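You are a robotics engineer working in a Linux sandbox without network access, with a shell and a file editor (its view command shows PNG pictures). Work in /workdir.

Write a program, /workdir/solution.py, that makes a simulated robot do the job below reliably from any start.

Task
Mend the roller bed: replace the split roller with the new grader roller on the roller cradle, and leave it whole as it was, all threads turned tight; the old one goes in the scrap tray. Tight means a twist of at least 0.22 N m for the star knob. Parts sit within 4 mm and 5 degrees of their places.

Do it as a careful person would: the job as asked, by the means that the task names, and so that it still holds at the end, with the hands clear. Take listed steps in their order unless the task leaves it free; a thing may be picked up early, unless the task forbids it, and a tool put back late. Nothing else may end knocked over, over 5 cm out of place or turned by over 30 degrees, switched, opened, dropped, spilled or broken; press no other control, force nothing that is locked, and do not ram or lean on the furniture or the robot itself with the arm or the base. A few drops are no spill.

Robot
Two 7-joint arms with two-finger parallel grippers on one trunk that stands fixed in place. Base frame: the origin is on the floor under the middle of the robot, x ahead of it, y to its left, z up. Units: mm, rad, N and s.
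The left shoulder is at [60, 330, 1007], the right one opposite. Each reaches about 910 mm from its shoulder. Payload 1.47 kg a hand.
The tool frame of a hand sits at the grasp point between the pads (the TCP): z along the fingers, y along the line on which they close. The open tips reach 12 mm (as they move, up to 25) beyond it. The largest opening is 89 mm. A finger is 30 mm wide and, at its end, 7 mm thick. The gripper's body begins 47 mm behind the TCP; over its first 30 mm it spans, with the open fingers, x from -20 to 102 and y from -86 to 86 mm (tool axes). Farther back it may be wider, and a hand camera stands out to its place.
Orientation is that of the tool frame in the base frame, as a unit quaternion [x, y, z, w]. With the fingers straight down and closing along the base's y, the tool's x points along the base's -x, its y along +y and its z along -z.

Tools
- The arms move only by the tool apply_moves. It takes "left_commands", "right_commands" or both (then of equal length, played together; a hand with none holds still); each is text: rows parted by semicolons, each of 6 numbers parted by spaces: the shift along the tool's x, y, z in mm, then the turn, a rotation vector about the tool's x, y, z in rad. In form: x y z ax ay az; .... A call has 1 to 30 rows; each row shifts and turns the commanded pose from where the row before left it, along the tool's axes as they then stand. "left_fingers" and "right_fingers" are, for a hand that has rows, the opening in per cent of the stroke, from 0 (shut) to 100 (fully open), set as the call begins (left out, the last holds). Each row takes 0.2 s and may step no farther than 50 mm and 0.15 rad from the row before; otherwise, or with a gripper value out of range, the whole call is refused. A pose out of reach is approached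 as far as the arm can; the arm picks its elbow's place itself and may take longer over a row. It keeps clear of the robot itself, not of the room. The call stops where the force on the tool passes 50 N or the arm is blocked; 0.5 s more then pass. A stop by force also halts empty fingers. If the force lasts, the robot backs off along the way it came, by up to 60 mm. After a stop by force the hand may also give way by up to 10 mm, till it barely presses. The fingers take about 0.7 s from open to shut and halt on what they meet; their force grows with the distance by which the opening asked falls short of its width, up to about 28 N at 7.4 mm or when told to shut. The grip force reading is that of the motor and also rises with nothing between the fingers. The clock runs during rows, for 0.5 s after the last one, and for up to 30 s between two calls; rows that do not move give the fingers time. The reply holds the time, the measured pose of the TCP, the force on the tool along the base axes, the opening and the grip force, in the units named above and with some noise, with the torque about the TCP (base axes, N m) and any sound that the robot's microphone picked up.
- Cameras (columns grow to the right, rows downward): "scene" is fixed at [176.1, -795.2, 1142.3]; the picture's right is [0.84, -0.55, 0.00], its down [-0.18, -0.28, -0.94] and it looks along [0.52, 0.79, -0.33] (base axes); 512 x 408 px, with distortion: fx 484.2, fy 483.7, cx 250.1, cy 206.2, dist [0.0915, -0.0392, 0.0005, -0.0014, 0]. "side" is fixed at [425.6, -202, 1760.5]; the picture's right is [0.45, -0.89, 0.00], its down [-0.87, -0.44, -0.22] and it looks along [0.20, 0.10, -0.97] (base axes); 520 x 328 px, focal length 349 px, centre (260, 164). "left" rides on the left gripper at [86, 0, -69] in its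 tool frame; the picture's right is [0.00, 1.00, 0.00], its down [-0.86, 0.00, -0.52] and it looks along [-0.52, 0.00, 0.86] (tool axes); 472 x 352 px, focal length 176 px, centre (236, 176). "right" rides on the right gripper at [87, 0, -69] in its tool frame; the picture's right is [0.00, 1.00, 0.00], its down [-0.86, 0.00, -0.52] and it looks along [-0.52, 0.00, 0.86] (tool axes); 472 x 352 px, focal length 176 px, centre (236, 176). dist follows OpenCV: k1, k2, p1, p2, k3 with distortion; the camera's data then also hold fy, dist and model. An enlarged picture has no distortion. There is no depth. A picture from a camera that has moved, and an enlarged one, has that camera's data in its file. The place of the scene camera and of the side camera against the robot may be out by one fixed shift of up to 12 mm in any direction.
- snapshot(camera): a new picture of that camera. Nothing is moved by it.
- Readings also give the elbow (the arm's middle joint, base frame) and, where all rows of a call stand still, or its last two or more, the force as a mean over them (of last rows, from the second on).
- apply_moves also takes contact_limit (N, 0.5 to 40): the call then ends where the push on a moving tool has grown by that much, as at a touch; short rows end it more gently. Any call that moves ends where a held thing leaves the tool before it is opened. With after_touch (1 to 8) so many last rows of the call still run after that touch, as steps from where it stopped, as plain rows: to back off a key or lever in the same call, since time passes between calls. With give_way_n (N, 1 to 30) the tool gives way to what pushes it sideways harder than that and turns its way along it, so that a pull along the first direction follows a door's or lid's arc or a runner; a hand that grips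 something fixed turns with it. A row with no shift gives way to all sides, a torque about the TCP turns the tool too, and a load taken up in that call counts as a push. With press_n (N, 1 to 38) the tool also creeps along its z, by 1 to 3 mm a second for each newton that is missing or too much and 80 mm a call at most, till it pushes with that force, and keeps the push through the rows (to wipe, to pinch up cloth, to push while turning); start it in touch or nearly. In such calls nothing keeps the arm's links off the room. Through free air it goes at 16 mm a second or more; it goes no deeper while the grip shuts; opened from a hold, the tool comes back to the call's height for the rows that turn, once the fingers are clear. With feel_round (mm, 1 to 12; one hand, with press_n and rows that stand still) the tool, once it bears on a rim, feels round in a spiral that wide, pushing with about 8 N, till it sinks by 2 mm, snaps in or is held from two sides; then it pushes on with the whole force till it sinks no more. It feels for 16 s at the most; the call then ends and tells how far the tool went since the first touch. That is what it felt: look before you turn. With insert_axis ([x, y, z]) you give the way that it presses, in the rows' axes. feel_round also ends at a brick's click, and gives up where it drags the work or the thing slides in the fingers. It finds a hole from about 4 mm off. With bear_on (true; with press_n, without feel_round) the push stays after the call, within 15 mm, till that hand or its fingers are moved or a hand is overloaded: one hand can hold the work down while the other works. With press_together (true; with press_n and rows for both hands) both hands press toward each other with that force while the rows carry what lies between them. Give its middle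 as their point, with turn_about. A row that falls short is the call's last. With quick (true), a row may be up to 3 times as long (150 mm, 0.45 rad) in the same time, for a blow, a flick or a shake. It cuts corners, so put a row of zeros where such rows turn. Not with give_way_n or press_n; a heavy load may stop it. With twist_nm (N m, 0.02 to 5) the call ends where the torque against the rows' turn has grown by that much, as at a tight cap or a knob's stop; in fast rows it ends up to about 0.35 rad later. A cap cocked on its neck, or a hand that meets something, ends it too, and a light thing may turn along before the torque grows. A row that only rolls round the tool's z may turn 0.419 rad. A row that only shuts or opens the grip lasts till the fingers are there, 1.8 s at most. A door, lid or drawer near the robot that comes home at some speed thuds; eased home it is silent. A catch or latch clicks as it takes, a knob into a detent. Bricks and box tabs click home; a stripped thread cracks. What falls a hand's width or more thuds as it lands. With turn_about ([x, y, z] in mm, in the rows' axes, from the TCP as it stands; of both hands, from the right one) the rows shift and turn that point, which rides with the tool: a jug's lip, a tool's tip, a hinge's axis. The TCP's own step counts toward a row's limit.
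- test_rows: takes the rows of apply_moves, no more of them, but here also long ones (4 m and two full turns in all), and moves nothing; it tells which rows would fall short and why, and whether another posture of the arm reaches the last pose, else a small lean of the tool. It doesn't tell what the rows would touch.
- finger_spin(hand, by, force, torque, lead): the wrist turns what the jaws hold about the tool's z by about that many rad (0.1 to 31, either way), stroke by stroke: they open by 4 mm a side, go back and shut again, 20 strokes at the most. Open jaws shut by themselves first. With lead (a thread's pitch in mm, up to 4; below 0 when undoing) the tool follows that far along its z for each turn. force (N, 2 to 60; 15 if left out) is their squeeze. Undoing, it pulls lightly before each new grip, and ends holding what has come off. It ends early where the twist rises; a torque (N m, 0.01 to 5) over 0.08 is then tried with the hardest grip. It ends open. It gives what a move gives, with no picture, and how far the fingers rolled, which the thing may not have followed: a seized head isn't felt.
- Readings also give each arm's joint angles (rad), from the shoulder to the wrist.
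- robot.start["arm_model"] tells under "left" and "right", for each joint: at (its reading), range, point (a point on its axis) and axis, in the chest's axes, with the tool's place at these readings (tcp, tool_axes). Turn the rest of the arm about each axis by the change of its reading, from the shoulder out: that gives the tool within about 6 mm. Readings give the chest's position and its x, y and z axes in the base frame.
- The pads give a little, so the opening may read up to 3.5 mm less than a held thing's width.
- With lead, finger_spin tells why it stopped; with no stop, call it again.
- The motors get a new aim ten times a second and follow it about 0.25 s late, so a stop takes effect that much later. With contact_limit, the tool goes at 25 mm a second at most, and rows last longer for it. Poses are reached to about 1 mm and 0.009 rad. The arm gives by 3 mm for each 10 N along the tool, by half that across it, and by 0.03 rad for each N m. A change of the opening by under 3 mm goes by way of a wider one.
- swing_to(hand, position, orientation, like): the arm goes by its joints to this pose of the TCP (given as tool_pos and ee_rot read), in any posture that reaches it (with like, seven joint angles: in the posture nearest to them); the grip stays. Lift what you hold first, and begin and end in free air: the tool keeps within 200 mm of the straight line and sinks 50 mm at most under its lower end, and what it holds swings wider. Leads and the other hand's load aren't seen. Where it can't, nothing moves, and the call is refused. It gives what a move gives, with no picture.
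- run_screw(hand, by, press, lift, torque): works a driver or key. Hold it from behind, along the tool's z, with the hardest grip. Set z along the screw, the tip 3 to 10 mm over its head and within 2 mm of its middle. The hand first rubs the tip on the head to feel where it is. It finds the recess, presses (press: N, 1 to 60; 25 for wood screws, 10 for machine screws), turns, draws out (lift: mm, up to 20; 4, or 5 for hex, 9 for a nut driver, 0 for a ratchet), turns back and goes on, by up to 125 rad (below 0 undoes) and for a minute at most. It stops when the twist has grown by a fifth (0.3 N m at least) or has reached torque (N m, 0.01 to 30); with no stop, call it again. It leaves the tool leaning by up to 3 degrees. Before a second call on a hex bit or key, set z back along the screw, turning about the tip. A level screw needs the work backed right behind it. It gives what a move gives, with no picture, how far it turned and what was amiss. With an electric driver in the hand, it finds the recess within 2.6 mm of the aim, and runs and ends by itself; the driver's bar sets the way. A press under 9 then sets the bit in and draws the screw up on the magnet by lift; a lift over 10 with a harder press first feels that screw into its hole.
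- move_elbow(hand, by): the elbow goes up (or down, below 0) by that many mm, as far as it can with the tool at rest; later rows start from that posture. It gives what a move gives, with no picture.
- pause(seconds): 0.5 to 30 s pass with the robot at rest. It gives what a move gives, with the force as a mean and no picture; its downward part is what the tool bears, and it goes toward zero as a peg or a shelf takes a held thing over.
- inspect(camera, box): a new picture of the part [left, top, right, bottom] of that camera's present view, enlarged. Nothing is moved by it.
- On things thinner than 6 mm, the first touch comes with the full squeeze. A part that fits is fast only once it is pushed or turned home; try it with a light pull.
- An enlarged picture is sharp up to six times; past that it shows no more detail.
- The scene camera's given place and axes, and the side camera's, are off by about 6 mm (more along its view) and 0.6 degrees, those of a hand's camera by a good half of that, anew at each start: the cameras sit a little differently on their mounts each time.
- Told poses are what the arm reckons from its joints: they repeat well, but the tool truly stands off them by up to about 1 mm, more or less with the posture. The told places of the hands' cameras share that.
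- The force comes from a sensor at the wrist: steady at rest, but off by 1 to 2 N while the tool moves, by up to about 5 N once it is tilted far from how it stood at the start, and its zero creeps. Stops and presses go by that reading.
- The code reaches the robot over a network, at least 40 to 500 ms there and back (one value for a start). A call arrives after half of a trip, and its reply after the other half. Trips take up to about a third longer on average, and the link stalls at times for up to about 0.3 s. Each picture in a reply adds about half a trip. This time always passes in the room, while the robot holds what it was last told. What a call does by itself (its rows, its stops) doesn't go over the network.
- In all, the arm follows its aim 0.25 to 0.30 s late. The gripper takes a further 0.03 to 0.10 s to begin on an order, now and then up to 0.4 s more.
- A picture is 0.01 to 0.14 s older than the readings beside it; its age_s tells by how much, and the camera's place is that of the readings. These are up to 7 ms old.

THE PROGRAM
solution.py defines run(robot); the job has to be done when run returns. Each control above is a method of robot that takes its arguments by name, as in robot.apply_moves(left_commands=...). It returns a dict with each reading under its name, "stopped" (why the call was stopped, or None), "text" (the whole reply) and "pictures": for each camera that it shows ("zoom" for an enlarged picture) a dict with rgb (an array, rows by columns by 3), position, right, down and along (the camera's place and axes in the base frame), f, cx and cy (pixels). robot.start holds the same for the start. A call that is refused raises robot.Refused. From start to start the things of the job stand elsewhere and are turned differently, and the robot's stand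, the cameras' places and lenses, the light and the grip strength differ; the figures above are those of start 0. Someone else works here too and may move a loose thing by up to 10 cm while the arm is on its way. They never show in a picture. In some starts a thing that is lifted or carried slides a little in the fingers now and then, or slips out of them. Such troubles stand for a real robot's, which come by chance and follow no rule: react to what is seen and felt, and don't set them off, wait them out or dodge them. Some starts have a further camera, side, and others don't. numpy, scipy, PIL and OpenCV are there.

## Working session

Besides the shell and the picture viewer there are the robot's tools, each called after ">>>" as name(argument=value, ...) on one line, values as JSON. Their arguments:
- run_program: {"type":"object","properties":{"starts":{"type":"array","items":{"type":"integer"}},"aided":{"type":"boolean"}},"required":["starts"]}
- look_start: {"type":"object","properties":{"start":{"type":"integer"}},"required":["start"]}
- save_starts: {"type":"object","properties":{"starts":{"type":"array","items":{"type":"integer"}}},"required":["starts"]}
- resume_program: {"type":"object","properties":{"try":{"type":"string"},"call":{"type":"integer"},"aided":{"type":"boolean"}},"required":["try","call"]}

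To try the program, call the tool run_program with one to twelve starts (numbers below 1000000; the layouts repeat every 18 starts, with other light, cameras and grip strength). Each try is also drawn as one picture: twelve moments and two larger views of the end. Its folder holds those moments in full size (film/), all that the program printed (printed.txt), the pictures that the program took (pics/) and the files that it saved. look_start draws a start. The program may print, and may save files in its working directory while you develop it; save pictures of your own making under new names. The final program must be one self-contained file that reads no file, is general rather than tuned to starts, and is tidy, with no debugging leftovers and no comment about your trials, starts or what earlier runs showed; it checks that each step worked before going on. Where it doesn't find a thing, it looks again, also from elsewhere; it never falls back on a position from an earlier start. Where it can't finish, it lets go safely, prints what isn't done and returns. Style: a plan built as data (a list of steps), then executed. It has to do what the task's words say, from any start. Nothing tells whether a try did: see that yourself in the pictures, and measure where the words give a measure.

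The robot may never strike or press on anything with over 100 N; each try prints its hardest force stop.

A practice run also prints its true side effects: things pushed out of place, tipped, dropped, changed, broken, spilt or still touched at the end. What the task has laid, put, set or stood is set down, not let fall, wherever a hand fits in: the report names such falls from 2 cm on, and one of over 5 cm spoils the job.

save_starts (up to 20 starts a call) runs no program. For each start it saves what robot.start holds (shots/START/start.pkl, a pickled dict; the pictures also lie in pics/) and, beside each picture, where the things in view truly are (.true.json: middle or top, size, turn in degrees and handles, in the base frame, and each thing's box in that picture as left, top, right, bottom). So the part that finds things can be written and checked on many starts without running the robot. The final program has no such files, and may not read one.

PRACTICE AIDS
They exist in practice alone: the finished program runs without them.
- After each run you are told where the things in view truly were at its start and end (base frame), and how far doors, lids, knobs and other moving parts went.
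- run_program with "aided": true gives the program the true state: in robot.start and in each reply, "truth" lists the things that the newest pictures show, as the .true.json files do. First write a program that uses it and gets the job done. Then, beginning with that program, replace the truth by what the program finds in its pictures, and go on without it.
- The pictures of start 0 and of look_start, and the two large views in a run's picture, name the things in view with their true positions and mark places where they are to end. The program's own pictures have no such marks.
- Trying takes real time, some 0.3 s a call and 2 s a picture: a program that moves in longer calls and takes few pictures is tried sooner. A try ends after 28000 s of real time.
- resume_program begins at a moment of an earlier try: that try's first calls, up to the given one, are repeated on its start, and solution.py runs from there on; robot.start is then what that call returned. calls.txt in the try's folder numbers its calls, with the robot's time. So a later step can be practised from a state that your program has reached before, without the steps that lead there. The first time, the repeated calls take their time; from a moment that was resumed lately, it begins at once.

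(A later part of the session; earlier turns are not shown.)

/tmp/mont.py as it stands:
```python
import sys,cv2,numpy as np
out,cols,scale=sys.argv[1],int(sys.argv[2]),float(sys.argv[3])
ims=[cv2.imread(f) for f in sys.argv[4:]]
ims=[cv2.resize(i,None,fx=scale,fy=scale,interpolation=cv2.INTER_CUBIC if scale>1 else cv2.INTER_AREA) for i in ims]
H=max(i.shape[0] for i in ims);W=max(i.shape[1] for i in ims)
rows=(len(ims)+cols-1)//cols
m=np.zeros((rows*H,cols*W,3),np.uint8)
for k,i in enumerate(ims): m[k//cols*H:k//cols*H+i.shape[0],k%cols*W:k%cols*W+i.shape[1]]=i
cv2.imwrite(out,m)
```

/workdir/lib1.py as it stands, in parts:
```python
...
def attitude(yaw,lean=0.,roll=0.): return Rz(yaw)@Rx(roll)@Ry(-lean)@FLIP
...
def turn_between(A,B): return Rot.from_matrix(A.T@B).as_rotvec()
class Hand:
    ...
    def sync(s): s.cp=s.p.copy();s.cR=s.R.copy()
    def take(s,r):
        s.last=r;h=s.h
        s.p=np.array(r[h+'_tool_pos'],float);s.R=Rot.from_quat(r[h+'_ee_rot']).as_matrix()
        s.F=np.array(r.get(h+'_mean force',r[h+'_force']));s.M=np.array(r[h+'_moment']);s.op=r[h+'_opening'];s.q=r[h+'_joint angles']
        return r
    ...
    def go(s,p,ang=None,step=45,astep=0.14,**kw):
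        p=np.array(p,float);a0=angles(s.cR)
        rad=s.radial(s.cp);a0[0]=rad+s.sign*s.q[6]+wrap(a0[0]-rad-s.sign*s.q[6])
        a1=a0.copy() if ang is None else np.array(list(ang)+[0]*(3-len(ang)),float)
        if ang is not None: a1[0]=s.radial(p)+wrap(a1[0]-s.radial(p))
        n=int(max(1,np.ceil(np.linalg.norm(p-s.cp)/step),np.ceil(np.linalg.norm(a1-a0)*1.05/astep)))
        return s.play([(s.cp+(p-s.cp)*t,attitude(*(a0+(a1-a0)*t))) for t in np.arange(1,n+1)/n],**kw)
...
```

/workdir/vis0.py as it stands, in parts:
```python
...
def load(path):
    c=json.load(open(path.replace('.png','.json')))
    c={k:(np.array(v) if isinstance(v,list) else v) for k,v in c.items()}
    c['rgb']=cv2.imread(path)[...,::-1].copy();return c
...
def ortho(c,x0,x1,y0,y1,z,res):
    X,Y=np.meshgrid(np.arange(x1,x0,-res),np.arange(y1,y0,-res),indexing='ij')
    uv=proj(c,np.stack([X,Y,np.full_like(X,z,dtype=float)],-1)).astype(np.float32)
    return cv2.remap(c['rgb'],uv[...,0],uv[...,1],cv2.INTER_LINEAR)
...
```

View /workdir/runs/009_start14/film.png

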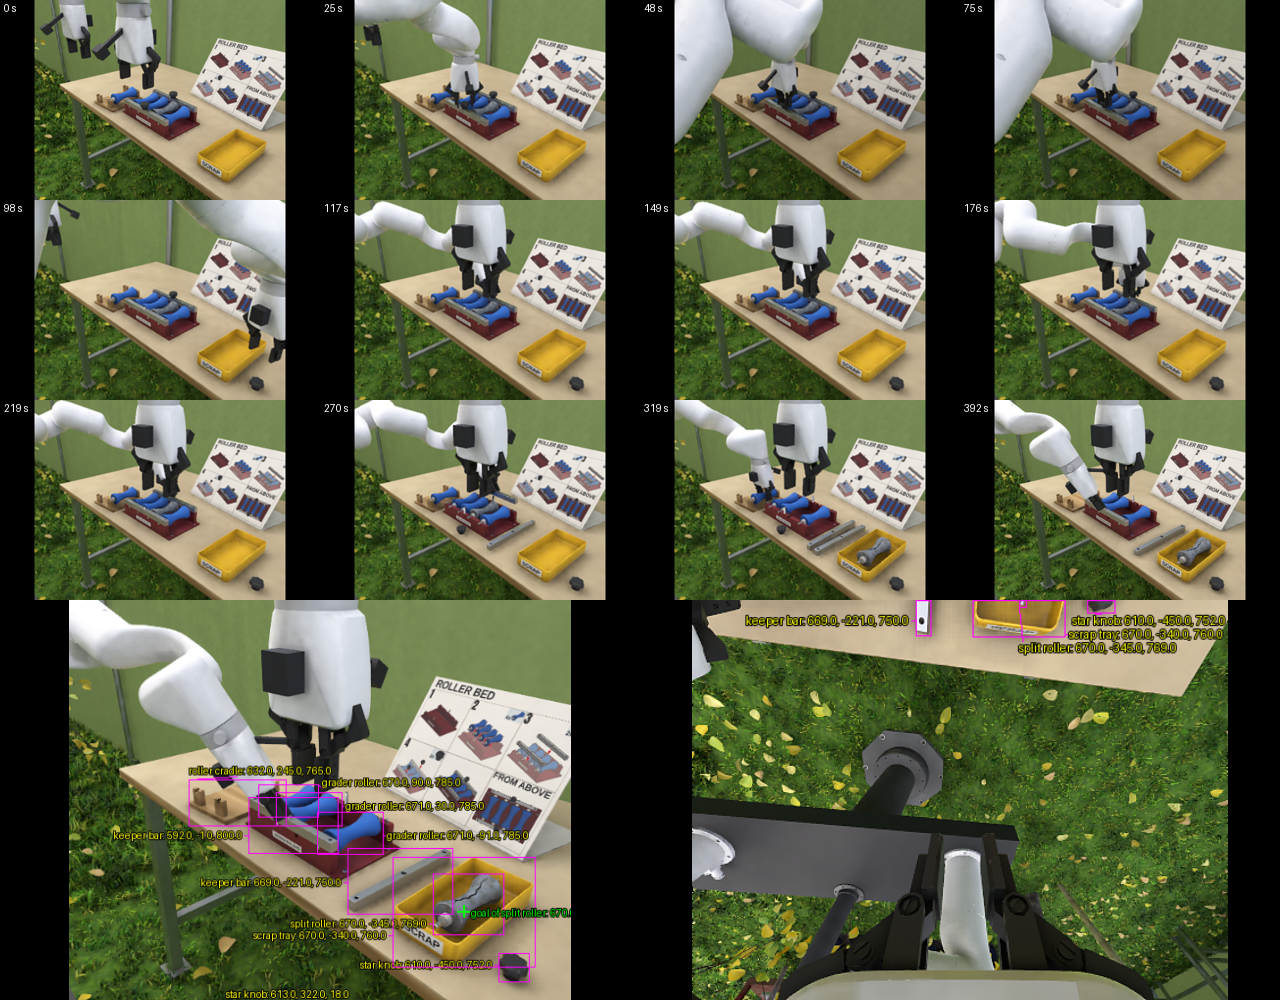

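```bash
cd /workdir; for s in 2 5 7 10 11; do echo == $s; cut -c1-220 runs/009_start$s/printed.txt | grep -E "^ (roller|set|bar gripped|knob gripped|at bar|shut)|LOST|!!|^bar|^undo|^split" | cut -c1-200; done; cat /tmp/lay.py
```

```text
== 2
undo right [  0. 150.]
 set t 100.1 p [ 610.7 -401.3  758.8] e [ 0.7 -1.2 -0. ] ang [-7.3  0.1 -0.3] F [ 0.  -0.1  0.3] M [0.03 0.02 0.  ] op 35.7 ff 27.5 q4 1.887 q7 0.033 stopped in row 5 (right hand): the force on the to
undo left [30. 70.]
 set t 226.8 p [541.2  11.5 759.2] e [-0.7  1.5  0. ] ang [-33.9  29.7   0.1] F [ 0.4 -0.2  0.3] M [0.01 0.07 0.01] op 36.0 ff 27.2 q4 2.271 q7 0.239 stopped in row 5 (left hand): the force on the too
bar right [90.  0.  0.]
 at bar t 241.4 p [591.5  50.2 826.4] e [-0.5  0.2  0.4] ang [90.2 -0.2  0. ] F [ 0.5  0.3 -0.8] M [-0.04  0.07  0.  ] op 24.5 ff 0.1 q4 1.314 q7 -0.789 
 shut t 242.8 p [591.8  50.  826.3] e [-0.2  0.   0.3] ang [89.7 -0.1 -0.1] F [ 1.01  0.31 -0.8 ] M [-0.07  0.06  0.02] op 16.1 ff 27.9 q4 1.316 q7 -0.782 
LOST t 251.7 p [ 669.3 -130.   874.8] e [-0.7  0.  -1.2] ang [-0.2 -0.1  0.2] F [ 0.3  0.8 -0.6] M [-0.1   0.06 -0.01] op 0.0 ff 2.1 q4 1.353 q7 0.346  ('heard', 'thud')
    H.show('LOST');print(H.last['text'][-400:]);H.r.pause(seconds=2);look(H.r,H.h,names=('star knob','keeper bar','split roller','grader roller'));raise Lost()
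== 5
undo right [  0. 150.]
 set t 93.7 p [ 610.5 -500.3  759.1] e [ 0.4 -0.3  0. ] ang [-17.1   0.2   0.1] F [-0.2 -0.1  0.3] M [ 0.   -0.01  0.02] op 36.0 ff 28.0 q4 1.791 q7 -0.005 stopped in row 5 (right hand): the force on 
undo right [30. 70.]
 set t 209.6 p [542.6 -90.1 759.1] e [ 0.7 -0.  -0.1] ang [26.5 29.8  0. ] F [-0.1 -0.3  1.2] M [0.01 0.05 0.01] op 35.7 ff 27.7 q4 2.421 q7 -0.103 stopped in row 5 (right hand): the force on the tool
bar right [90.  0.  0.]
 at bar t 219.0 p [591.7 -50.3 825.3] e [-0.3 -0.3 -0.7] ang [90.   0.4  0.1] F [ 0.  -0.2  0. ] M [0.03 0.01 0.01] op 24.3 ff 0.0 q4 1.642 q7 -1.044 
 shut t 220.4 p [591.7 -50.4 825.2] e [-0.3 -0.4 -0.8] ang [90.  -0.   0.5] F [-0.12  0.02 -0.15] M [-0.04  0.03  0.  ] op 15.9 ff 27.4 q4 1.63 q7 -1.04 
 set t 231.5 p [ 669.5 -230.2  775.5] e [-0.5 -0.2 -0. ] ang [-0.  -0.1  0.1] F [-0.2  0.1 -1.6] M [ 0.   -0.05  0.01] op 15.9 ff 27.2 q4 1.566 q7 0.056 stopped in row 5 (right hand): the force on the
bar right [90. 30.  0.]
 at bar t 241.8 p [747.2 -50.  823.6] e [-0.8 -0.5  0.4] ang [89.8 30.1  0.3] F [-0.1  0.1  0.6] M [-0.05 -0.01 -0.01] op 23.7 ff 0.1 q4 0.88 q7 -1.438 
 shut t 242.8 p [747.3 -50.  823.6] e [-0.7 -0.5  0.4] ang [89.8 30.1  0.1] F [0.24 0.09 0.49] M [-0.05 -0.04  0.  ] op 15.9 ff 27.5 q4 0.88 q7 -1.438 
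 set t 255.3 p [ 669.5 -278.1  773.8] e [-1.  -0.1  0. ] ang [-0.1 30.1  0. ] F [-0.4 -0.3  1. ] M [0.02 0.25 0.04] op 15.9 ff 28.3 q4 2.1 q7 -0.173 stopped in row 5 (right hand): the force on the too
split 0.0
 roller t 264.4 p [669.6 -80.3 793.5] e [ 0.  -0.2  0. ] ang [0.2 0.2 0.5] F [-0.02  0.16  0.27] M [-0.03 -0.01  0.  ] op 29.7 ff 27.9 q4 1.309 q7 0.255 
 set t 274.0 p [ 669.4 -390.   769.4] e [-0.6  0.   0. ] ang [-0.   0.1  0. ] F [ 0.2  0.  -1.6] M [-0.01  0.02  0.  ] op 29.7 ff 28.1 q4 1.592 q7 -0.288 stopped in row 6 (right hand): the force on th
 roller t 290.3 p [664.  240.4 793.3] e [0.3 0.1 0.2] ang [-34.8  10.1   0.5] F [-0.25  0.29 -0.06] M [0.06 0.   0.  ] op 29.7 ff 27.7 q4 1.803 q7 -0.569 
 set t 300.8 p [669.9 -79.6 785.4] e [-0.3  0.2  0. ] ang [ 0.1 10.1 -0. ] F [-0.8  0.2 -1.5] M [ 0.02 -0.16 -0.01] op 29.7 ff 27.7 q4 0.967 q7 0.641 stopped in row 8 (left hand): the force on the too
 bar gripped t 316.2 p [ 669.7 -277.5  773.6] e [ 0.  -0.3  0. ] ang [-0.1 29.9  0.4] F [-0.41 -0.52  0.74] M [ 0.06 -0.21  0.06] op 15.9 ff 27.8 q4 2.107 q7 -0.049 
 bar gripped t 338.5 p [ 670.  -229.7  775.7] e [0.  0.  0.1] ang [0.3 0.  0.1] F [-0.1  -0.02 -0.1 ] M [-0.04  0.03  0.01] op 15.9 ff 27.8 q4 1.564 q7 0.056 
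 knob gripped t 362.9 p [542.7 -89.3 758.5] e [0.  0.  0.5] ang [26.7 30.3  0.1] F [-0.44 -0.19  0.76] M [ 0.01 -0.02  0.  ] op 35.7 ff 27.8 q4 2.407 q7 0.379 
 knob gripped t 510.3 p [ 611.4 -500.   758.5] e [ 0.  -0.2  0.1] ang [-17.1  -0.1  -0.1] F [-0.27  0.16 -0.04] M [-0.02 -0.03 -0.01] op 36.0 ff 28.4 q4 1.761 q7 0.312 
== 7
undo left [  0. 150.]
 set t 97.0 p [592.  210.2 759. ] e [0.  0.2 0. ] ang [-12.3   0.1   0. ] F [ 0.1  0.  -0.2] M [0.02 0.02 0.  ] op 35.6 ff 27.8 q4 1.911 q7 -0.319 stopped in row 5 (left hand): the force on the tool c
undo left [30. 60.]
 set t 236.9 p [591.7 108.9 758.8] e [-0.4 -1.2  0. ] ang [-22.5  30.2   0.2] F [0.2 0.3 0.4] M [ 0.    0.04 -0.02] op 36.1 ff 28.4 q4 2.278 q7 -0.279 stopped in row 5 (left hand): the force on the to
bar left [-90.   0.  -0.]
 at bar t 247.8 p [642.1 149.9 825.6] e [ 0.1 -0.1 -0.4] ang [-89.8   0.1   0.1] F [0.3 0.5 0.1] M [-0.07  0.05  0.01] op 24.4 ff 0.0 q4 1.595 q7 -1.267 
 shut t 249.2 p [642.3 149.9 825.9] e [ 0.3 -0.1 -0.1] ang [-89.8   0.1   0.1] F [0.48 0.4  0.15] M [-0.07  0.06  0.01] op 16.1 ff 27.7 q4 1.595 q7 -1.267 
 set t 260.7 p [705.4   3.9 806. ] e [-14.6  33.9  24. ] ang [-19.1   2.3  -0.3] F [ 0.3  0.6 -2.4] M [-0.08  0.04  0.  ] op 16.1 ff 28.0 q4 0.747 q7 0.11 stopped in row 3 (left hand): the force on th
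== 10
undo left [  0. 150.]
 set t 93.7 p [541.2 210.3 758.6] e [-0.7  0.3  0. ] ang [-13.6  -0.2  -0. ] F [-0.1  0.3  0.5] M [-0.02  0.   -0.01] op 35.9 ff 27.3 q4 2.087 q7 -0.518 stopped in row 5 (left hand): the force on the 
undo left [15. 80.]
 set t 205.6 p [543.6 110.4 758.8] e [1.6 0.4 0. ] ang [-24.3  15.3   0. ] F [ 0.2 -0.5  0.1] M [0.1  0.04 0.01] op 35.6 ff 27.2 q4 2.211 q7 -0.569 stopped in row 4 (left hand): the force on the tool 
bar left [-90.   0.  -0.]
 at bar t 214.0 p [592.8 150.3 826.8] e [0.8 0.3 0.8] ang [-90.   -0.3  -0.2] F [ 0.2 -0.2  0. ] M [0.04 0.03 0.  ] op 24.4 ff 0.1 q4 1.812 q7 -1.513 
 shut t 215.0 p [592.7 150.  826.6] e [0.7 0.  0.6] ang [-90.   -0.3  -0.2] F [-0.05 -0.38  0.28] M [0.1  0.   0.02] op 16.1 ff 28.4 q4 1.81 q7 -1.513 
 set t 226.0 p [669.6 -29.5 776.4] e [-0.4  0.5  0. ] ang [-0.2 -0.1  0.1] F [ 0.  -0.1 -1.7] M [ 0.03 -0.03  0.01] op 16.1 ff 28.0 q4 0.813 q7 0.295 stopped in row 5 (left hand): the force on the too
bar left [-90.  30.  -0.]
 at bar t 235.5 p [747.9 148.7 822.2] e [-0.1 -0.8 -1. ] ang [-90.   29.7   0.2] F [-0.4 -0.7 -0.2] M [ 0.09 -0.06  0.03] op 23.7 ff 0.1 q4 1.007 q7 -1.812 
 shut t 236.5 p [747.9 148.7 822.3] e [-0.1 -0.8 -0.9] ang [-90.   29.7   0.2] F [-0.26 -0.91 -0.15] M [ 0.11 -0.04  0.05] op 16.1 ff 27.4 q4 1.007 q7 -1.81 
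 set t 247.4 p [671.1 -78.5 774. ] e [ 0.6 -0.5  0. ] ang [ 0.  30.3  0.1] F [-0.4  0.2 -0.3] M [ 0.04  0.21 -0.04] op 16.1 ff 27.9 q4 1.367 q7 0.344 stopped in row 5 (left hand): the force on the too
split 20.0
 roller t 262.2 p [667.9 119.9 793.3] e [ 0.   0.1 -0.1] ang [-0. 20.  0.] F [-0.34 -0.91  0.13] M [ 0.16 -0.19  0.08] op 30.4 ff 27.7 q4 1.014 q7 0.956 
 set t 272.5 p [ 670.  -190.2  769.5] e [ 0.  -0.2  0. ] ang [-0.1 20.  -0.1] F [ 0.2 -0.6 -0.1] M [ 0.17 -0.14  0.06] op 30.4 ff 28.3 q4 1.902 q7 0.634 stopped in row 6 (right hand): the force on the
 roller t 289.9 p [729.9 442.4 792.5] e [ 0.2  0.2 -0.9] ang [-36.7   0.4  -0. ] F [-0.3  -0.08  0.27] M [ 0.08 -0.01  0.  ] op 29.1 ff 28.4 q4 1.131 q7 -0.536 
 set t 300.5 p [670.6 119.7 784.6] e [0.8 0.7 0. ] ang [ 0.2  0.2 -0.2] F [-0.2 -0.2 -1. ] M [ 0.06 -0.05  0.  ] op 29.1 ff 28.2 q4 1.36 q7 0.723 stopped in row 8 (left hand): the force on the tool ch
 bar gripped t 312.9 p [671.6 -76.5 773.1] e [-0.2 -0.2  0.1] ang [ 0.1 29.9 -0.1] F [ 0.08 -0.15  0.6 ] M [0.   0.   0.05] op 16.1 ff 27.8 q4 1.346 q7 1.319 
!!stop t 319.8 p [737.1 139.5 834.5] e [-0.8  0.6  0.5] ang [-90.9  31.   -2.1] F [-6.5 -0.1  0.6] M [0.14 0.03 0.19] op 16.1 ff 27.5 q4 0.977 q7 -1.047 stopped in row 1 (left hand): the force on the 
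 bar gripped t 335.3 p [670.8 -26.4 844.9] e [ 0.  -0.1  0. ] ang [ 0.5 11.2 -0.3] F [ 0.01 -0.04  0.57] M [0.04 0.04 0.02] op 0.0 ff 22.6 q4 1.143 q7 1.072 
LOST t 336.1 p [671.3 -24.4 855.7] e [  0.5   1.9 -89.2] ang [ 0.4 11.2 -0.3] F [-0.2  0.   0.8] M [0.01 0.   0.  ] op 0.0 ff 22.7 q4 1.138 q7 1.063 
    H.show('LOST');print(H.last['text'][-400:]);H.r.pause(seconds=2);look(H.r,H.h,names=('star knob','keeper bar','split roller','grader roller'));raise Lost()
== 11
undo left [  0. 150.]
 set t 105.0 p [541.9 160.1 759.4] e [-0.1  0.1 -0. ] ang [-19.1  -0.    0.1] F [-0.1 -0.1  0.5] M [ 0.02 -0.01 -0.01] op 35.9 ff 28.0 q4 2.073 q7 -0.157 stopped in row 5 (left hand): the force on the
undo left [20. 75.]
 set t 233.5 p [542.6  60.9 759.3] e [ 0.6  0.9 -0.1] ang [-29.1  20.2   0. ] F [-0.1  0.1  1. ] M [ 0.02  0.01 -0.03] op 35.1 ff 27.9 q4 2.243 q7 -0.278 stopped in row 5 (left hand): the force on the
bar left [-90.   0.  -0.]
 at bar t 244.4 p [592.3 100.3 825.3] e [ 0.3  0.3 -0.7] ang [-90.2   0.   -0.5] F [-0.1  0.   0.4] M [ 0.02 -0.03 -0.02] op 24.6 ff 0.0 q4 1.737 q7 -1.257 
 shut t 245.8 p [592.4 100.5 825.6] e [ 0.4  0.5 -0.4] ang [-90.2   0.1  -0.4] F [0.11 0.05 0.3 ] M [-0.01  0.   -0.01] op 16.0 ff 27.7 q4 1.738 q7 -1.257 
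 set t 258.5 p [657.8 -58.1 780.2] e [-12.2  21.9   0. ] ang [-10.6  -0.2   0.1] F [ 0.1  0.3 -1.2] M [ 0.    0.04 -0.02] op 16.0 ff 28.0 q4 0.757 q7 0.295 stopped in row 3 (left hand): the force on t
bar left [-90.  30.  -0.]
 at bar t 272.1 p [748.3  99.4 822.8] e [ 0.3 -0.1 -0.4] ang [-89.9  29.9  -0.3] F [-0.1  0.4 -0.3] M [-0.08 -0.03 -0.01] op 23.8 ff 0.0 q4 0.972 q7 -1.513 
 shut t 273.6 p [748.3  99.4 823. ] e [ 0.3 -0.1 -0.2] ang [-90.   29.9  -0.3] F [-0.39  0.34 -0.24] M [-0.1  -0.08 -0.02] op 16.0 ff 28.3 q4 0.972 q7 -1.515 
 set t 288.6 p [ 671.5 -128.4  773.4] e [ 1.  -0.4  0. ] ang [ 0.1 30.1 -0. ] F [ 0.1 -1.1 -0.1] M [ 0.1  -0.22 -0.03] op 16.0 ff 27.7 q4 1.176 q7 0.777 stopped in row 5 (left hand): the force on the 
split 10.0
 roller t 305.3 p [668.8  70.  793. ] e [-0.3 -0.4 -0.4] ang [ 0.2  9.9 -0.2] F [ 0.   -0.13  0.54] M [-0.04 -0.15 -0.09] op 29.6 ff 27.9 q4 1.011 q7 0.56 
 set t 316.2 p [ 670.1 -239.8  768.8] e [0.1 0.2 0.1] ang [-0.   9.9 -0.1] F [ 0.   0.3 -1.7] M [-0.04  0.02 -0.02] op 29.6 ff 27.7 q4 1.791 q7 0.016 stopped in row 6 (right hand): the force on the to
 roller t 335.6 p [763.  355.  792.4] e [0.  0.1 0. ] ang [-7.9  4.9 -0.1] F [-0.24 -0.14  0.16] M [ 0.07  0.02 -0.06] op 29.2 ff 28.1 q4 1.087 q7 -0.48 
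 set t 348.4 p [670.8  70.3 784.5] e [ 0.2 -0.1  0. ] ang [-0.1  5.2  0.1] F [ 0.1 -0.7 -0.9] M [ 0.1  -0.02 -0.02] op 29.2 ff 27.7 q4 1.377 q7 0.058 stopped in row 8 (left hand): the force on the too
 bar gripped t 360.5 p [ 671.6 -127.3  772.7] e [ 0.1  0.5 -0.3] ang [-0.1 29.7 -0.2] F [-0.41 -0.24  0.32] M [ 0.06  0.01 -0.07] op 16.0 ff 27.9 q4 1.152 q7 0.529 
 bar gripped t 390.4 p [658.2 -58.4 778.6] e [0.2 0.1 0.5] ang [-10.4  -0.    0.1] F [-0.64  0.18  0.3 ] M [ 0.03 -0.11 -0.03] op 16.0 ff 28.3 q4 0.749 q7 0.22 
 knob gripped t 420.1 p [542.   61.  758.8] e [0.1 0.1 0.1] ang [-29.3  20.1   0.1] F [-0.48  0.16 -0.32] M [-0.02 -0.09 -0.03] op 35.5 ff 27.9 q4 2.224 q7 -0.452 
 knob gripped t 587.6 p [540.7 159.6 759.3] e [-0.5 -0.5  0.3] ang [-19.2  -0.1  -0.1] F [-0.43 -0.32  0.18] M [ 0.06 -0.07 -0.03] op 35.9 ff 27.8 q4 2.073 q7 -0.216 
import json,glob,pickle,sys
for s in map(int,sys.argv[1:]):
    d=pickle.load(open(f'shots/{s}/start.pkl','rb'))
    th={}
    for f in glob.glob(f'shots/{s}/pics/*.true.json'):
        for t in json.load(open(f))['things']:
            if 'centre' in t: th[(t['name'],tuple(t['centre']))]=t
    print('== start',s,{c:p['rgb'].shape[:2]+(p['f'],) for c,p in d['pictures'].items()}, d['left_tool_pos'],d['right_tool_pos'],d['chest position'], d['pictures']['scene']['position'], d['left_opening'])
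    for k in sorted(th): t=th[k]; print('   ',k[0],t['centre'],t['size'],t['yaw'],t['tilt'])
```

```bash
cd /workdir; grep -n "" runs/009_start14/calls.txt | sed -n '150,200p' | cut -c1-260
```

```text
150:150 296.8 s snapshot
151:151 296.9 s inspect
152:152 299.1 s apply_moves
153:153 299.2 s snapshot
154:154 300.8 s apply_moves
155:155 302.8 s apply_moves
156:156 304.7 s apply_moves
157:157 305.7 s apply_moves
158:158 306.9 s apply_moves
159:159 308.9 s apply_moves
160:160 309.0 s snapshot
161:161 311.8 s apply_moves
162:162 311.9 s snapshot
163:163 313.7 s apply_moves
164:164 314.6 s apply_moves
165:165 315.4 s apply_moves
166:166 317.2 s apply_moves
167:167 318.0 s apply_moves
168:168 318.8 s apply_moves
169:169 320.0 s apply_moves
170:170 321.6 s apply_moves
171:171 323.7 s apply_moves
172:172 325.3 s apply_moves
173:173 326.1 s apply_moves
174:174 327.0 s apply_moves
175:175 327.0 s snapshot
176:176 327.1 s inspect
177:177 328.9 s apply_moves
178:178 329.9 s apply_moves
179:179 330.7 s apply_moves
180:180 330.8 s snapshot
181:181 331.7 s apply_moves
182:182 331.7 s snapshot
183:183 332.8 s apply_moves
184:184 334.1 s apply_moves
185:185 335.2 s apply_moves
186:186 336.2 s apply_moves
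187:187 337.4 s apply_moves
188:188 340.4 s apply_moves
189:189 341.4 s apply_moves
190:190 342.2 s apply_moves
191:191 342.3 s snapshot
192:192 342.4 s inspect
193:193 346.2 s apply_moves
194:194 347.0 s apply_moves
195:195 348.2 s apply_moves
196:196 349.2 s apply_moves
197:197 349.3 s snapshot
198:198 352.3 s apply_moves
199:199 354.7 s apply_moves
200:200 354.7 s snapshot
```

```bash
cd /workdir; cat kin.py; cat vis0.py; python3 - <<'E'
import pickle
d=pickle.load(open('shots/14/start.pkl','rb'))
print(d['text'])
import pprint; pprint.pprint(d['arm_model'],width=200)
E
```

```text
import numpy as np,pickle
from scipy.spatial.transform import Rotation as Rot
from scipy.optimize import least_squares
from lib0 import *
S=pickle.load(open('shots/0/start.pkl','rb'))
def fk(h,q,pts=False):
    m=S['arm_model'][h];R=np.eye(3);t=np.zeros(3);P=[]
    for a,p,ax,qq in zip(m['at'],m['point'],m['axis'],q):
        p=np.array(p);ax=np.array(ax)/np.linalg.norm(ax)
        P.append(R@p+t+[0,0,1007])
        Rj=Rot.from_rotvec(ax*(qq-a)).as_matrix()
        t=t+R@(p-Rj@p);R=R@Rj
    out=(R@np.array(m['tcp'])+t+[0,0,1007],R@np.array(m['tool_axes']).T)
    return out+(P,) if pts else out
if __name__=='__main__':
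    print(fk('right',[0.789, 0.916, -0.806, 0.88, 0.609, 1.534, -2.943]))
    for q4 in np.arange(-0.05,1.2,0.1):
        q=list(S['arm_model']['right']['at']);q[3]=q4
        P=fk('right',q,True)[2];print(round(q4,2),np.linalg.norm(P[4]-P[0]))
    p,R,P=fk('right',S['arm_model']['right']['at'],True);print(R.T@(P[4]-p))
import numpy as np,cv2,json,pickle
def load(path):
    c=json.load(open(path.replace('.png','.json')))
    c={k:(np.array(v) if isinstance(v,list) else v) for k,v in c.items()}
    c['rgb']=cv2.imread(path)[...,::-1].copy();return c
def proj(c,P):
    d=np.asarray(P,float)-c['position']; z=d@c['along']
    x=(d@c['right'])/z;y=(d@c['down'])/z
    if 'dist' in c:
        k1,k2,p1,p2,k3=c['dist'];r2=np.minimum(x*x+y*y,1.5);g=1+k1*r2+k2*r2**2+k3*r2**3
        x,y=x*g+2*p1*x*y+p2*(r2+2*x*x),y*g+p1*(r2+2*y*y)+2*p2*x*y
    uv=np.stack([c['cx']+c['f']*x,c['cy']+c.get('fy',c['f'])*y],-1);uv[z<=0]=-1e4
    return uv
def ortho(c,x0,x1,y0,y1,z,res):
    X,Y=np.meshgrid(np.arange(x1,x0,-res),np.arange(y1,y0,-res),indexing='ij')
    uv=proj(c,np.stack([X,Y,np.full_like(X,z,dtype=float)],-1)).astype(np.float32)
    return cv2.remap(c['rgb'],uv[...,0],uv[...,1],cv2.INTER_LINEAR)
def hit(c,u,v,z):
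    d=c['along']+c['right']*(u-c['cx'])/c['f']+c['down']*(v-c['cy'])/c['f']
    return c['position']+d*(z-c['position'][2])/d[2]
clock: 0.0
left_tool_pos: [434.2, 159.4, 1024.4]
left_ee_rot: [0.0, 1.0, 0.0, 0.0]
left_force: [0.0, 0.0, 0.0]
left_moment: [0.0, 0.0, 0.0]
left_opening: 88.7
left_finger_force: 0.1
left_joint angles: [0.693, -0.232, -0.239, 2.112, -0.058, 1.255, -2.665]
left_elbow: [53.9, 350.9, 1304.0]
right_tool_pos: [430.0, -170.8, 1018.4]
right_ee_rot: [0.0, 1.0, 0.0, 0.0]
right_force: [0.0, 0.0, 0.0]
right_moment: [0.0, 0.0, 0.0]
right_opening: 88.7
right_finger_force: 0.1
right_joint angles: [1.44, -0.428, -0.881, 2.143, -0.339, 1.297, -2.442]
right_elbow: [88.0, -426.0, 1286.8]
chest position: [-0.1, 0.1, 1007.0]
chest axes: [[1.0, 0.0, 0.0], [0.0, 1.0, 0.0], [0.0, 0.0, 1.0]]
{'left': {'at': [0.69272, -0.23213, -0.23946, 2.11237, -0.05777, 1.25576, -2.66459],
          'axis': [[0.0, 0.0, -1.0], [0.6386, 0.7696, 0.0], [0.177, -0.1469, -0.9732], [0.4427, 0.895, -0.0546], [-0.8445, 0.4366, 0.3102], [0.4594, 0.8882, 0.0003], [0.0002, -0.0005, 1.0]],
          'point': [[60.0, 330.0, 0.0], [60.0, 330.0, 0.0], [8.1, 373.0, 285.1], [54.3, 350.9, 296.9], [366.9, 194.3, 264.2], [366.9, 194.3, 264.2], [434.4, 159.5, 167.2]],
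          'range': [[-3.05433, 3.05433], [-2.02458, 2.05949], [-3.05433, 3.05433], [-0.05236, 3.15905], [-3.05433, 3.05433], [-1.65806, 3.10669], [-3.05433, 3.05433]],
          'slides': [False, False, False, False, False, False, False],
          'tcp': [434.3, 159.5, 17.4],
          'tool_axes': [[-1.0, 0.0003, 0.0002], [0.0003, 1.0, 0.0005], [-0.0002, 0.0005, -1.0]]},
 'right': {'at': [1.44007, -0.42743, -0.88069, 2.14274, -0.33859, 1.29678, -2.44102],
           'axis': [[0.0, 0.0, 1.0], [-0.9915, 0.1303, 0.0], [-0.054, -0.411, 0.91], [-0.5397, 0.7788, 0.3197], [0.7357, 0.6209, -0.2707], [-0.645, 0.7642, -0.0001], [0.0001, -0.0001, -1.0]],
           'point': [[60.0, -330.0, 0.0], [60.0, -330.0, 0.0], [44.2, -450.4, 266.6], [88.3, -425.5, 280.5], [372.0, -219.8, 258.2], [372.0, -219.8, 258.2], [430.1, -170.8, 161.2]],
           'range': [[-3.05433, 3.05433], [-2.02458, 2.05949], [-3.05433, 3.05433], [-0.05236, 3.15905], [-3.05433, 3.05433], [-1.65806, 3.10669], [-3.05433, 3.05433]],
           'slides': [False, False, False, False, False, False, False],
           'tcp': [430.1, -170.8, 11.4],
           'tool_axes': [[-1.0, -0.0004, -0.0001], [-0.0004, 1.0, -0.0001], [0.0001, -0.0001, -1.0]]}}
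```

```bash
cd /workdir; cat > t1.py <<'E'
def run(robot):
    L=Hand(robot,'left')
    print(robot.start['text'])
    a=(0,np.radians(5));p=np.array([669.3,-30,870])
    row=np.r_[L.R.T@(p-L.p),turn_between(L.R,attitude(*a))]
    print(robot.test_rows(left_commands=' '.join('%.4f'%v for v in row))['text'])
    L.go(p,a,still=2);print(L.last['text'])
    r=robot.snapshot(camera='scene')
    try:
        r=robot.move_elbow(hand='left',by=100);print(r['text']);L.take(r);L.sync()
        L.go(p,a,still=2);print(L.last['text'])
    except robot.Refused as e: print(e)
    r=robot.snapshot(camera='scene')
E
cp solution.py sol_aided.py; cat lib1.py t1.py > solution.py
```

```text
(no output)
```

>>> resume_program(try="009_start14", call=171, aided=true)

```text
start 14: the program ran to its end; ended at 327 s after 6 calls; force stops 0; side effects: grader roller is still touched; picture: runs/010_start14/film.png
truly, at the start (base frame, mm): grader roller middle [670.0, 90.0, 785.0], turned -90.0 degrees; grader roller middle [670.0, 30.0, 785.0], turned -90.0 degrees; grader roller middle [636.0, 204.0, 785.0], turned -84.0 degrees; grader roller middle [670.0, -90.0, 785.0], turned -90.0 degrees; keeper bar middle [592.0, 0.0, 800.0], turned -90.0 degrees; keeper bar middle [748.0, 0.0, 800.0], turned -90.0 degrees; star knob middle [592.0, 0.0, 822.0], turned -90.0 degrees; star knob middle [748.0, 0.0, 822.0], turned -90.0 degrees; split roller middle [670.0, -30.0, 785.0], turned -90.0 degrees; scrap tray top [670.0, -340.0, 744.0], turned -90.0 degrees; roller cradle middle [632.0, 245.0, 765.0], turned -84.0 degrees; scrap tray middle [670.0, -340.0, 760.0], turned -90.0 degrees
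truly, at the end (base frame, mm): grader roller middle [670.0, 90.0, 785.0], turned -90.0 degrees; grader roller middle [670.0, 30.0, 785.0], turned -90.0 degrees; grader roller middle [666.0, -5.0, 862.0], turned -90.0 degrees; grader roller middle [670.0, -90.0, 785.0], turned -90.0 degrees; keeper bar middle [671.0, -180.0, 750.0], turned -180.0 degrees; keeper bar middle [669.0, -221.0, 750.0], turned -3.0 degrees; star knob middle [610.0, -450.0, 752.0], turned -43.0 degrees; star knob middle [543.0, -39.0, 752.0], turned -41.0 degrees; split roller middle [670.0, -345.0, 769.0], turned -90.0 degrees; scrap tray top [670.0, -340.0, 744.0], turned -90.0 degrees; roller cradle middle [632.0, 245.0, 765.0], turned -84.0 degrees; scrap tray middle [670.0, -340.0, 760.0], turned -90.0 degrees; leaflet middle [1022.0, -137.0, 873.0], turned -101.0 degrees
 [0.1, 0.2, -2.3]
left_moment: [-0.05, -0.01, 0.0]
left_opening: 29.6
left_finger_force: 28.5
left_joint angles: [3.056, -1.356, -1.597, 1.066, -1.443, 1.597, 0.993]
left_elbow: [349.9, 302.0, 1068.0]
left hand out of reach, approached as far as the arm can: row 1 (row 1: joint 1 at its end (1 is at the shoulder); short by 26.0 mm and 0.017 rad)
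right_tool_pos: [402.0, -289.8, 1051.7]
right_ee_rot: [0.998, 0.058, -0.004, -0.001]
right_force: [0.5, 0.4, -0.2]
right_moment: [-0.05, 0.08, -0.01]
right_opening: 44.7
right_finger_force: 0.1
right_joint angles: [-0.01, -0.456, 0.101, 2.231, 0.047, 1.374, -0.045]
right_elbow: [-21.9, -324.1, 1293.0]
left joints allow a turn about the tool's z of: [4.014, -1.92]
chest position: [-0.1, 0.1, 1007.0]
chest axes: [[1.0, 0.0, 0.0], [0.0, 1.0, 0.0], [0.0, 0.0, 1.0]]
clock: 325.6
left_tool_pos: [665.8, -3.9, 869.0]
left_ee_rot: [0.999, 0.006, 0.045, 0.002]
left_force: [0.0, 0.2, -2.3]
left_moment: [-0.04, -0.03, 0.0]
left_opening: 29.6
left_finger_force: 27.9
left_joint angles: [3.056, -1.356, -1.597, 1.066, -1.443, 1.597, 0.993]
left_elbow: [349.9, 302.0, 1068.0]
left hand out of reach, approached as far as the arm can: row 1
right_tool_pos: [402.0, -289.8, 1051.7]
right_ee_rot: [0.998, 0.058, -0.004, -0.001]
right_force: [0.5, 0.2, -0.1]
right_moment: [-0.02, 0.07, -0.01]
right_opening: 44.7
right_finger_force: 0.0
right_joint angles: [-0.01, -0.456, 0.101, 2.231, 0.047, 1.374, -0.045]
right_elbow: [-21.9, -324.1, 1293.0]
chest position: [-0.1, 0.1, 1007.0]
chest axes: [[1.0, 0.0, 0.0], [0.0, 1.0, 0.0], [0.0, 0.0, 1.0]]
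clock: 326.5
left_tool_pos: [666.0, -5.2, 869.1]
left_ee_rot: [0.999, 0.006, 0.045, 0.002]
left_force: [0.4, 0.3, -2.5]
left_moment: [-0.05, 0.03, 0.01]
left_opening: 29.6
left_finger_force: 27.9
left_joint angles: [3.063, -1.356, -1.599, 1.058, -1.443, 1.597, 0.993]
left_elbow: [350.0, 299.8, 1067.9]
left hand out of reach, approached as far as the arm can: row 1 (row 1: joint 1 at its end (1 is at the shoulder); short by 26.0 mm and 0.017 rad)
right_tool_pos: [402.0, -289.7, 1051.7]
right_ee_rot: [0.998, 0.058, -0.004, -0.001]
right_force: [0.4, 0.4, -0.1]
right_moment: [-0.04, 0.05, -0.01]
right_opening: 44.7
right_finger_force: 0.2
right_joint angles: [-0.01, -0.456, 0.101, 2.231, 0.047, 1.374, -0.045]
right_elbow: [-21.9, -324.1, 1293.0]
left joints allow a turn about the tool's z of: [4.014, -1.92]
chest position: [-0.1, 0.1, 1007.0]
chest axes: [[1.0, 0.0, 0.0], [0.0, 1.0, 0.0], [0.0, 0.0, 1.0]]
```

```bash
cd /workdir; ls runs/009_start11/pics/*.png | xargs -n1 basename | tr '\n' ' '; python3 /tmp/mont.py view/a1.png 4 0.8 $(ls runs/009_start11/pics/*.png | head -20)
```

```text
000_left.png 000_right.png 000_scene.png 000_side.png 134_left.png 135_zoom.png 153_left.png 154_zoom.png 171_right.png 172_zoom.png 174_right.png 182_left.png 184_left.png 197_left.png 198_zoom.png 202_left.png 204_left.png 215_left.png 216_zoom.png 222_left.png 224_left.png 236_left.png 237_zoom.png 242_left.png 244_left.png 254_left.png 256_left.png 257_zoom.png 262_left.png 269_left.png 321_left.png 323_left.png 333_left.png 335_left.png 336_zoom.png 342_left.png 349_left.png 381_left.png 
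```

View /workdir/view/a1.png

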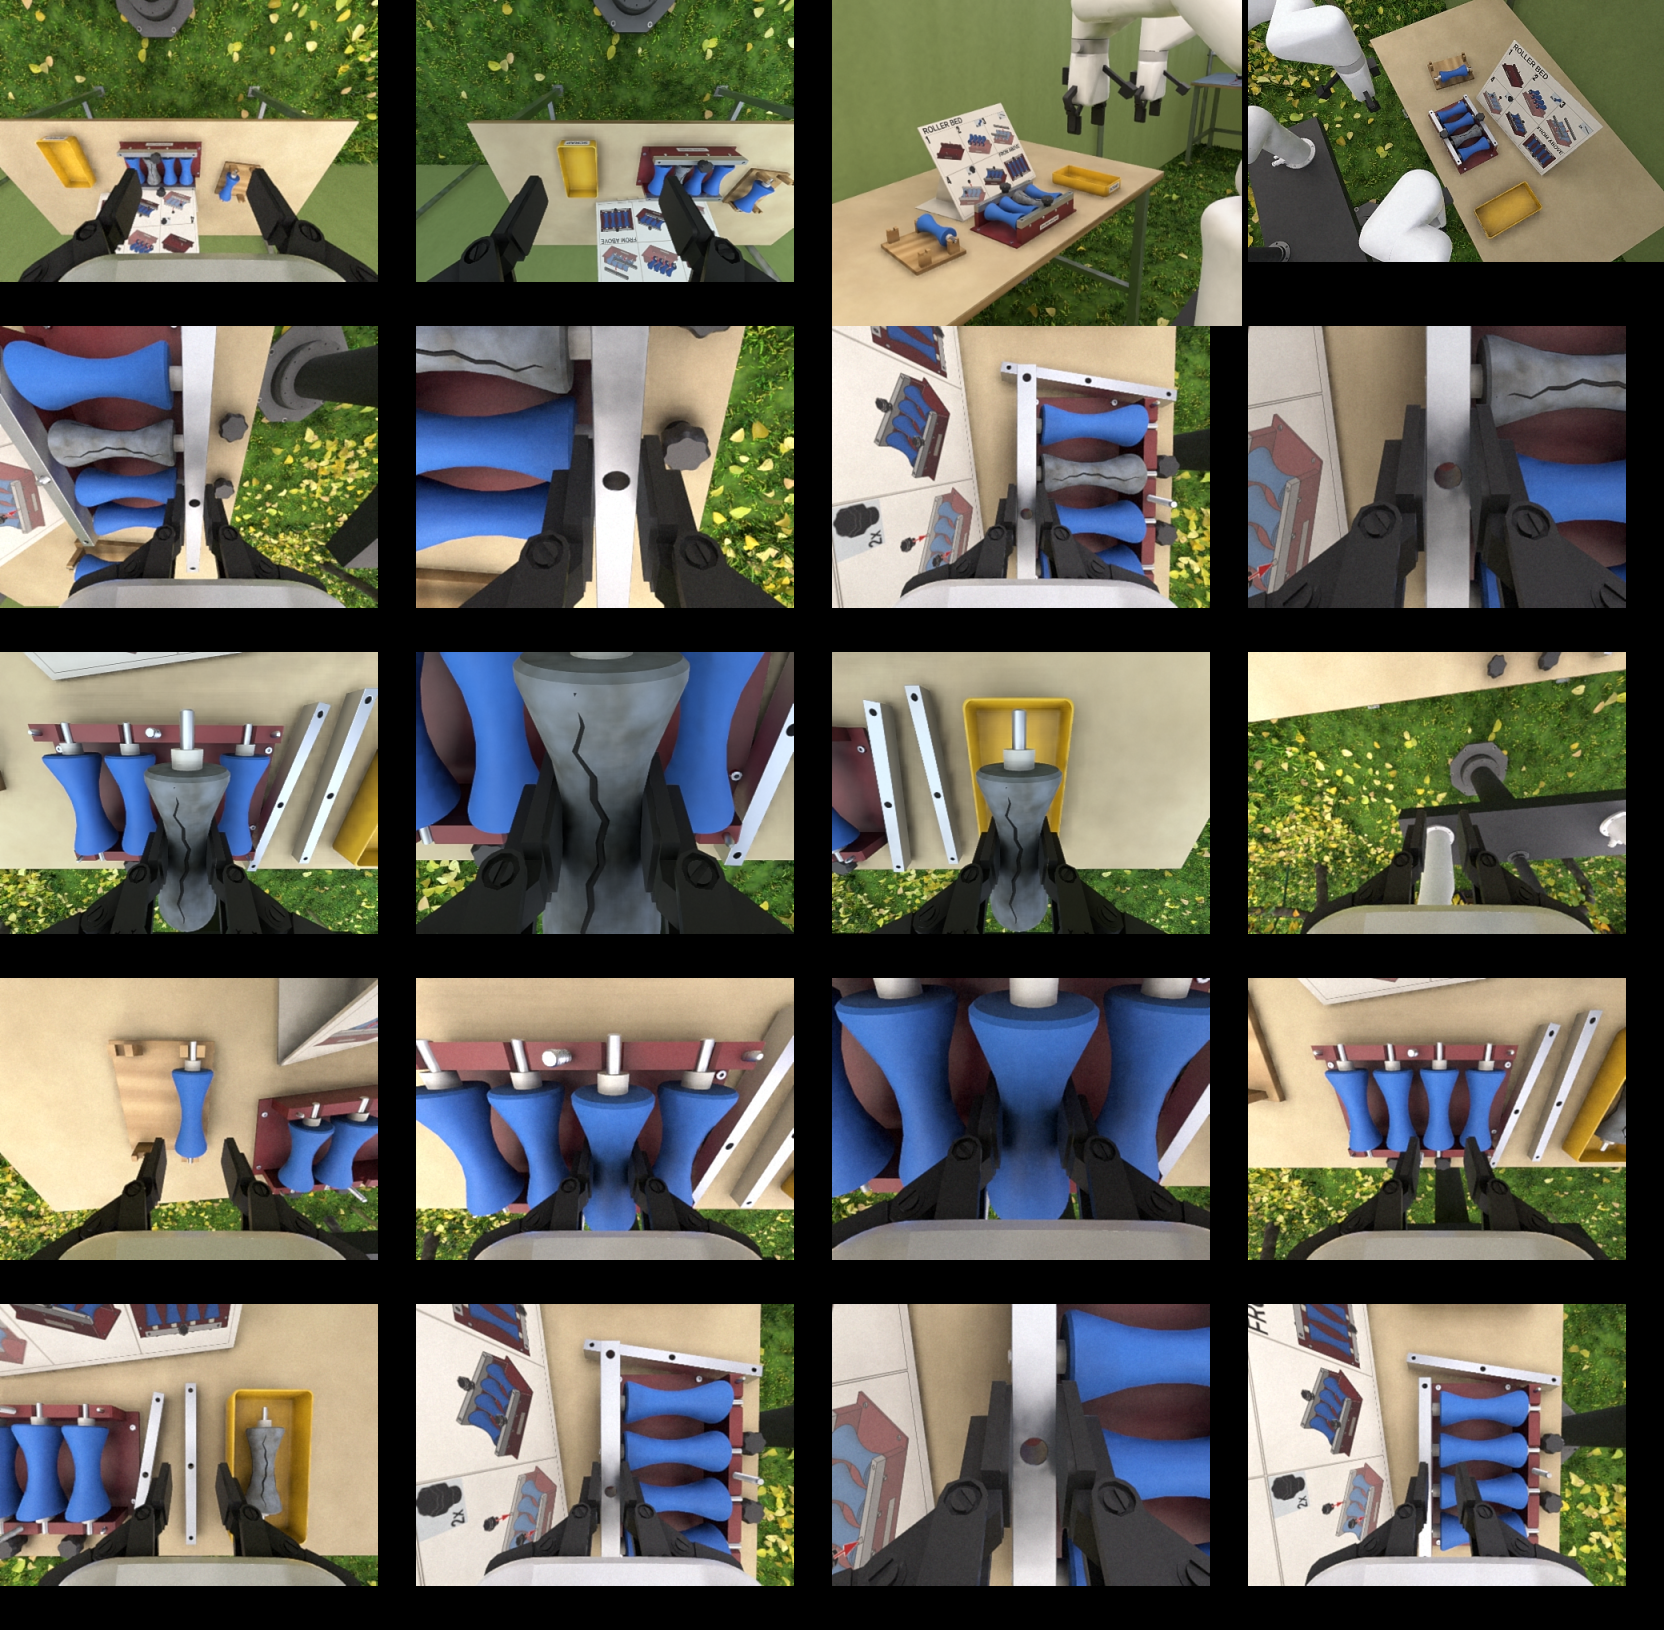

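```bash
cd /workdir; cat > /tmp/o.py <<'E'
import sys;sys.path.insert(0,'/workdir')
from vis0 import *
import glob
Y0=[-50,50,50,50,50,-50,50,150,100,50,150,100,50,100,0,0,100,50]
ims=[]
for s in range(18):
    x0=720 if s==7 else 670;y0=Y0[s]
    L=ortho(load(f'shots/{s}/pics/000_left.png'),x0-220,x0+420,y0-800,y0+800,740,4)
    R=ortho(load(f'shots/{s}/pics/000_right.png'),x0-220,x0+420,y0-800,y0+800,740,4)
    im=L.copy();im[:,230:]=R[:,230:]
    im=np.ascontiguousarray(im[...,::-1])
    for v in range(-800,801,100): cv2.line(im,(int((800-v)/4),150),(int((800-v)/4),160),(0,0,255),1)
    cv2.putText(im,str(s),(3,15),0,0.5,(255,255,255),2);ims.append(im)
cv2.imwrite('view/a2.png',np.vstack([np.hstack(ims[i:i+3]) for i in range(0,18,3)]))
E
python3 /tmp/o.py
```

```text
(no output)
```

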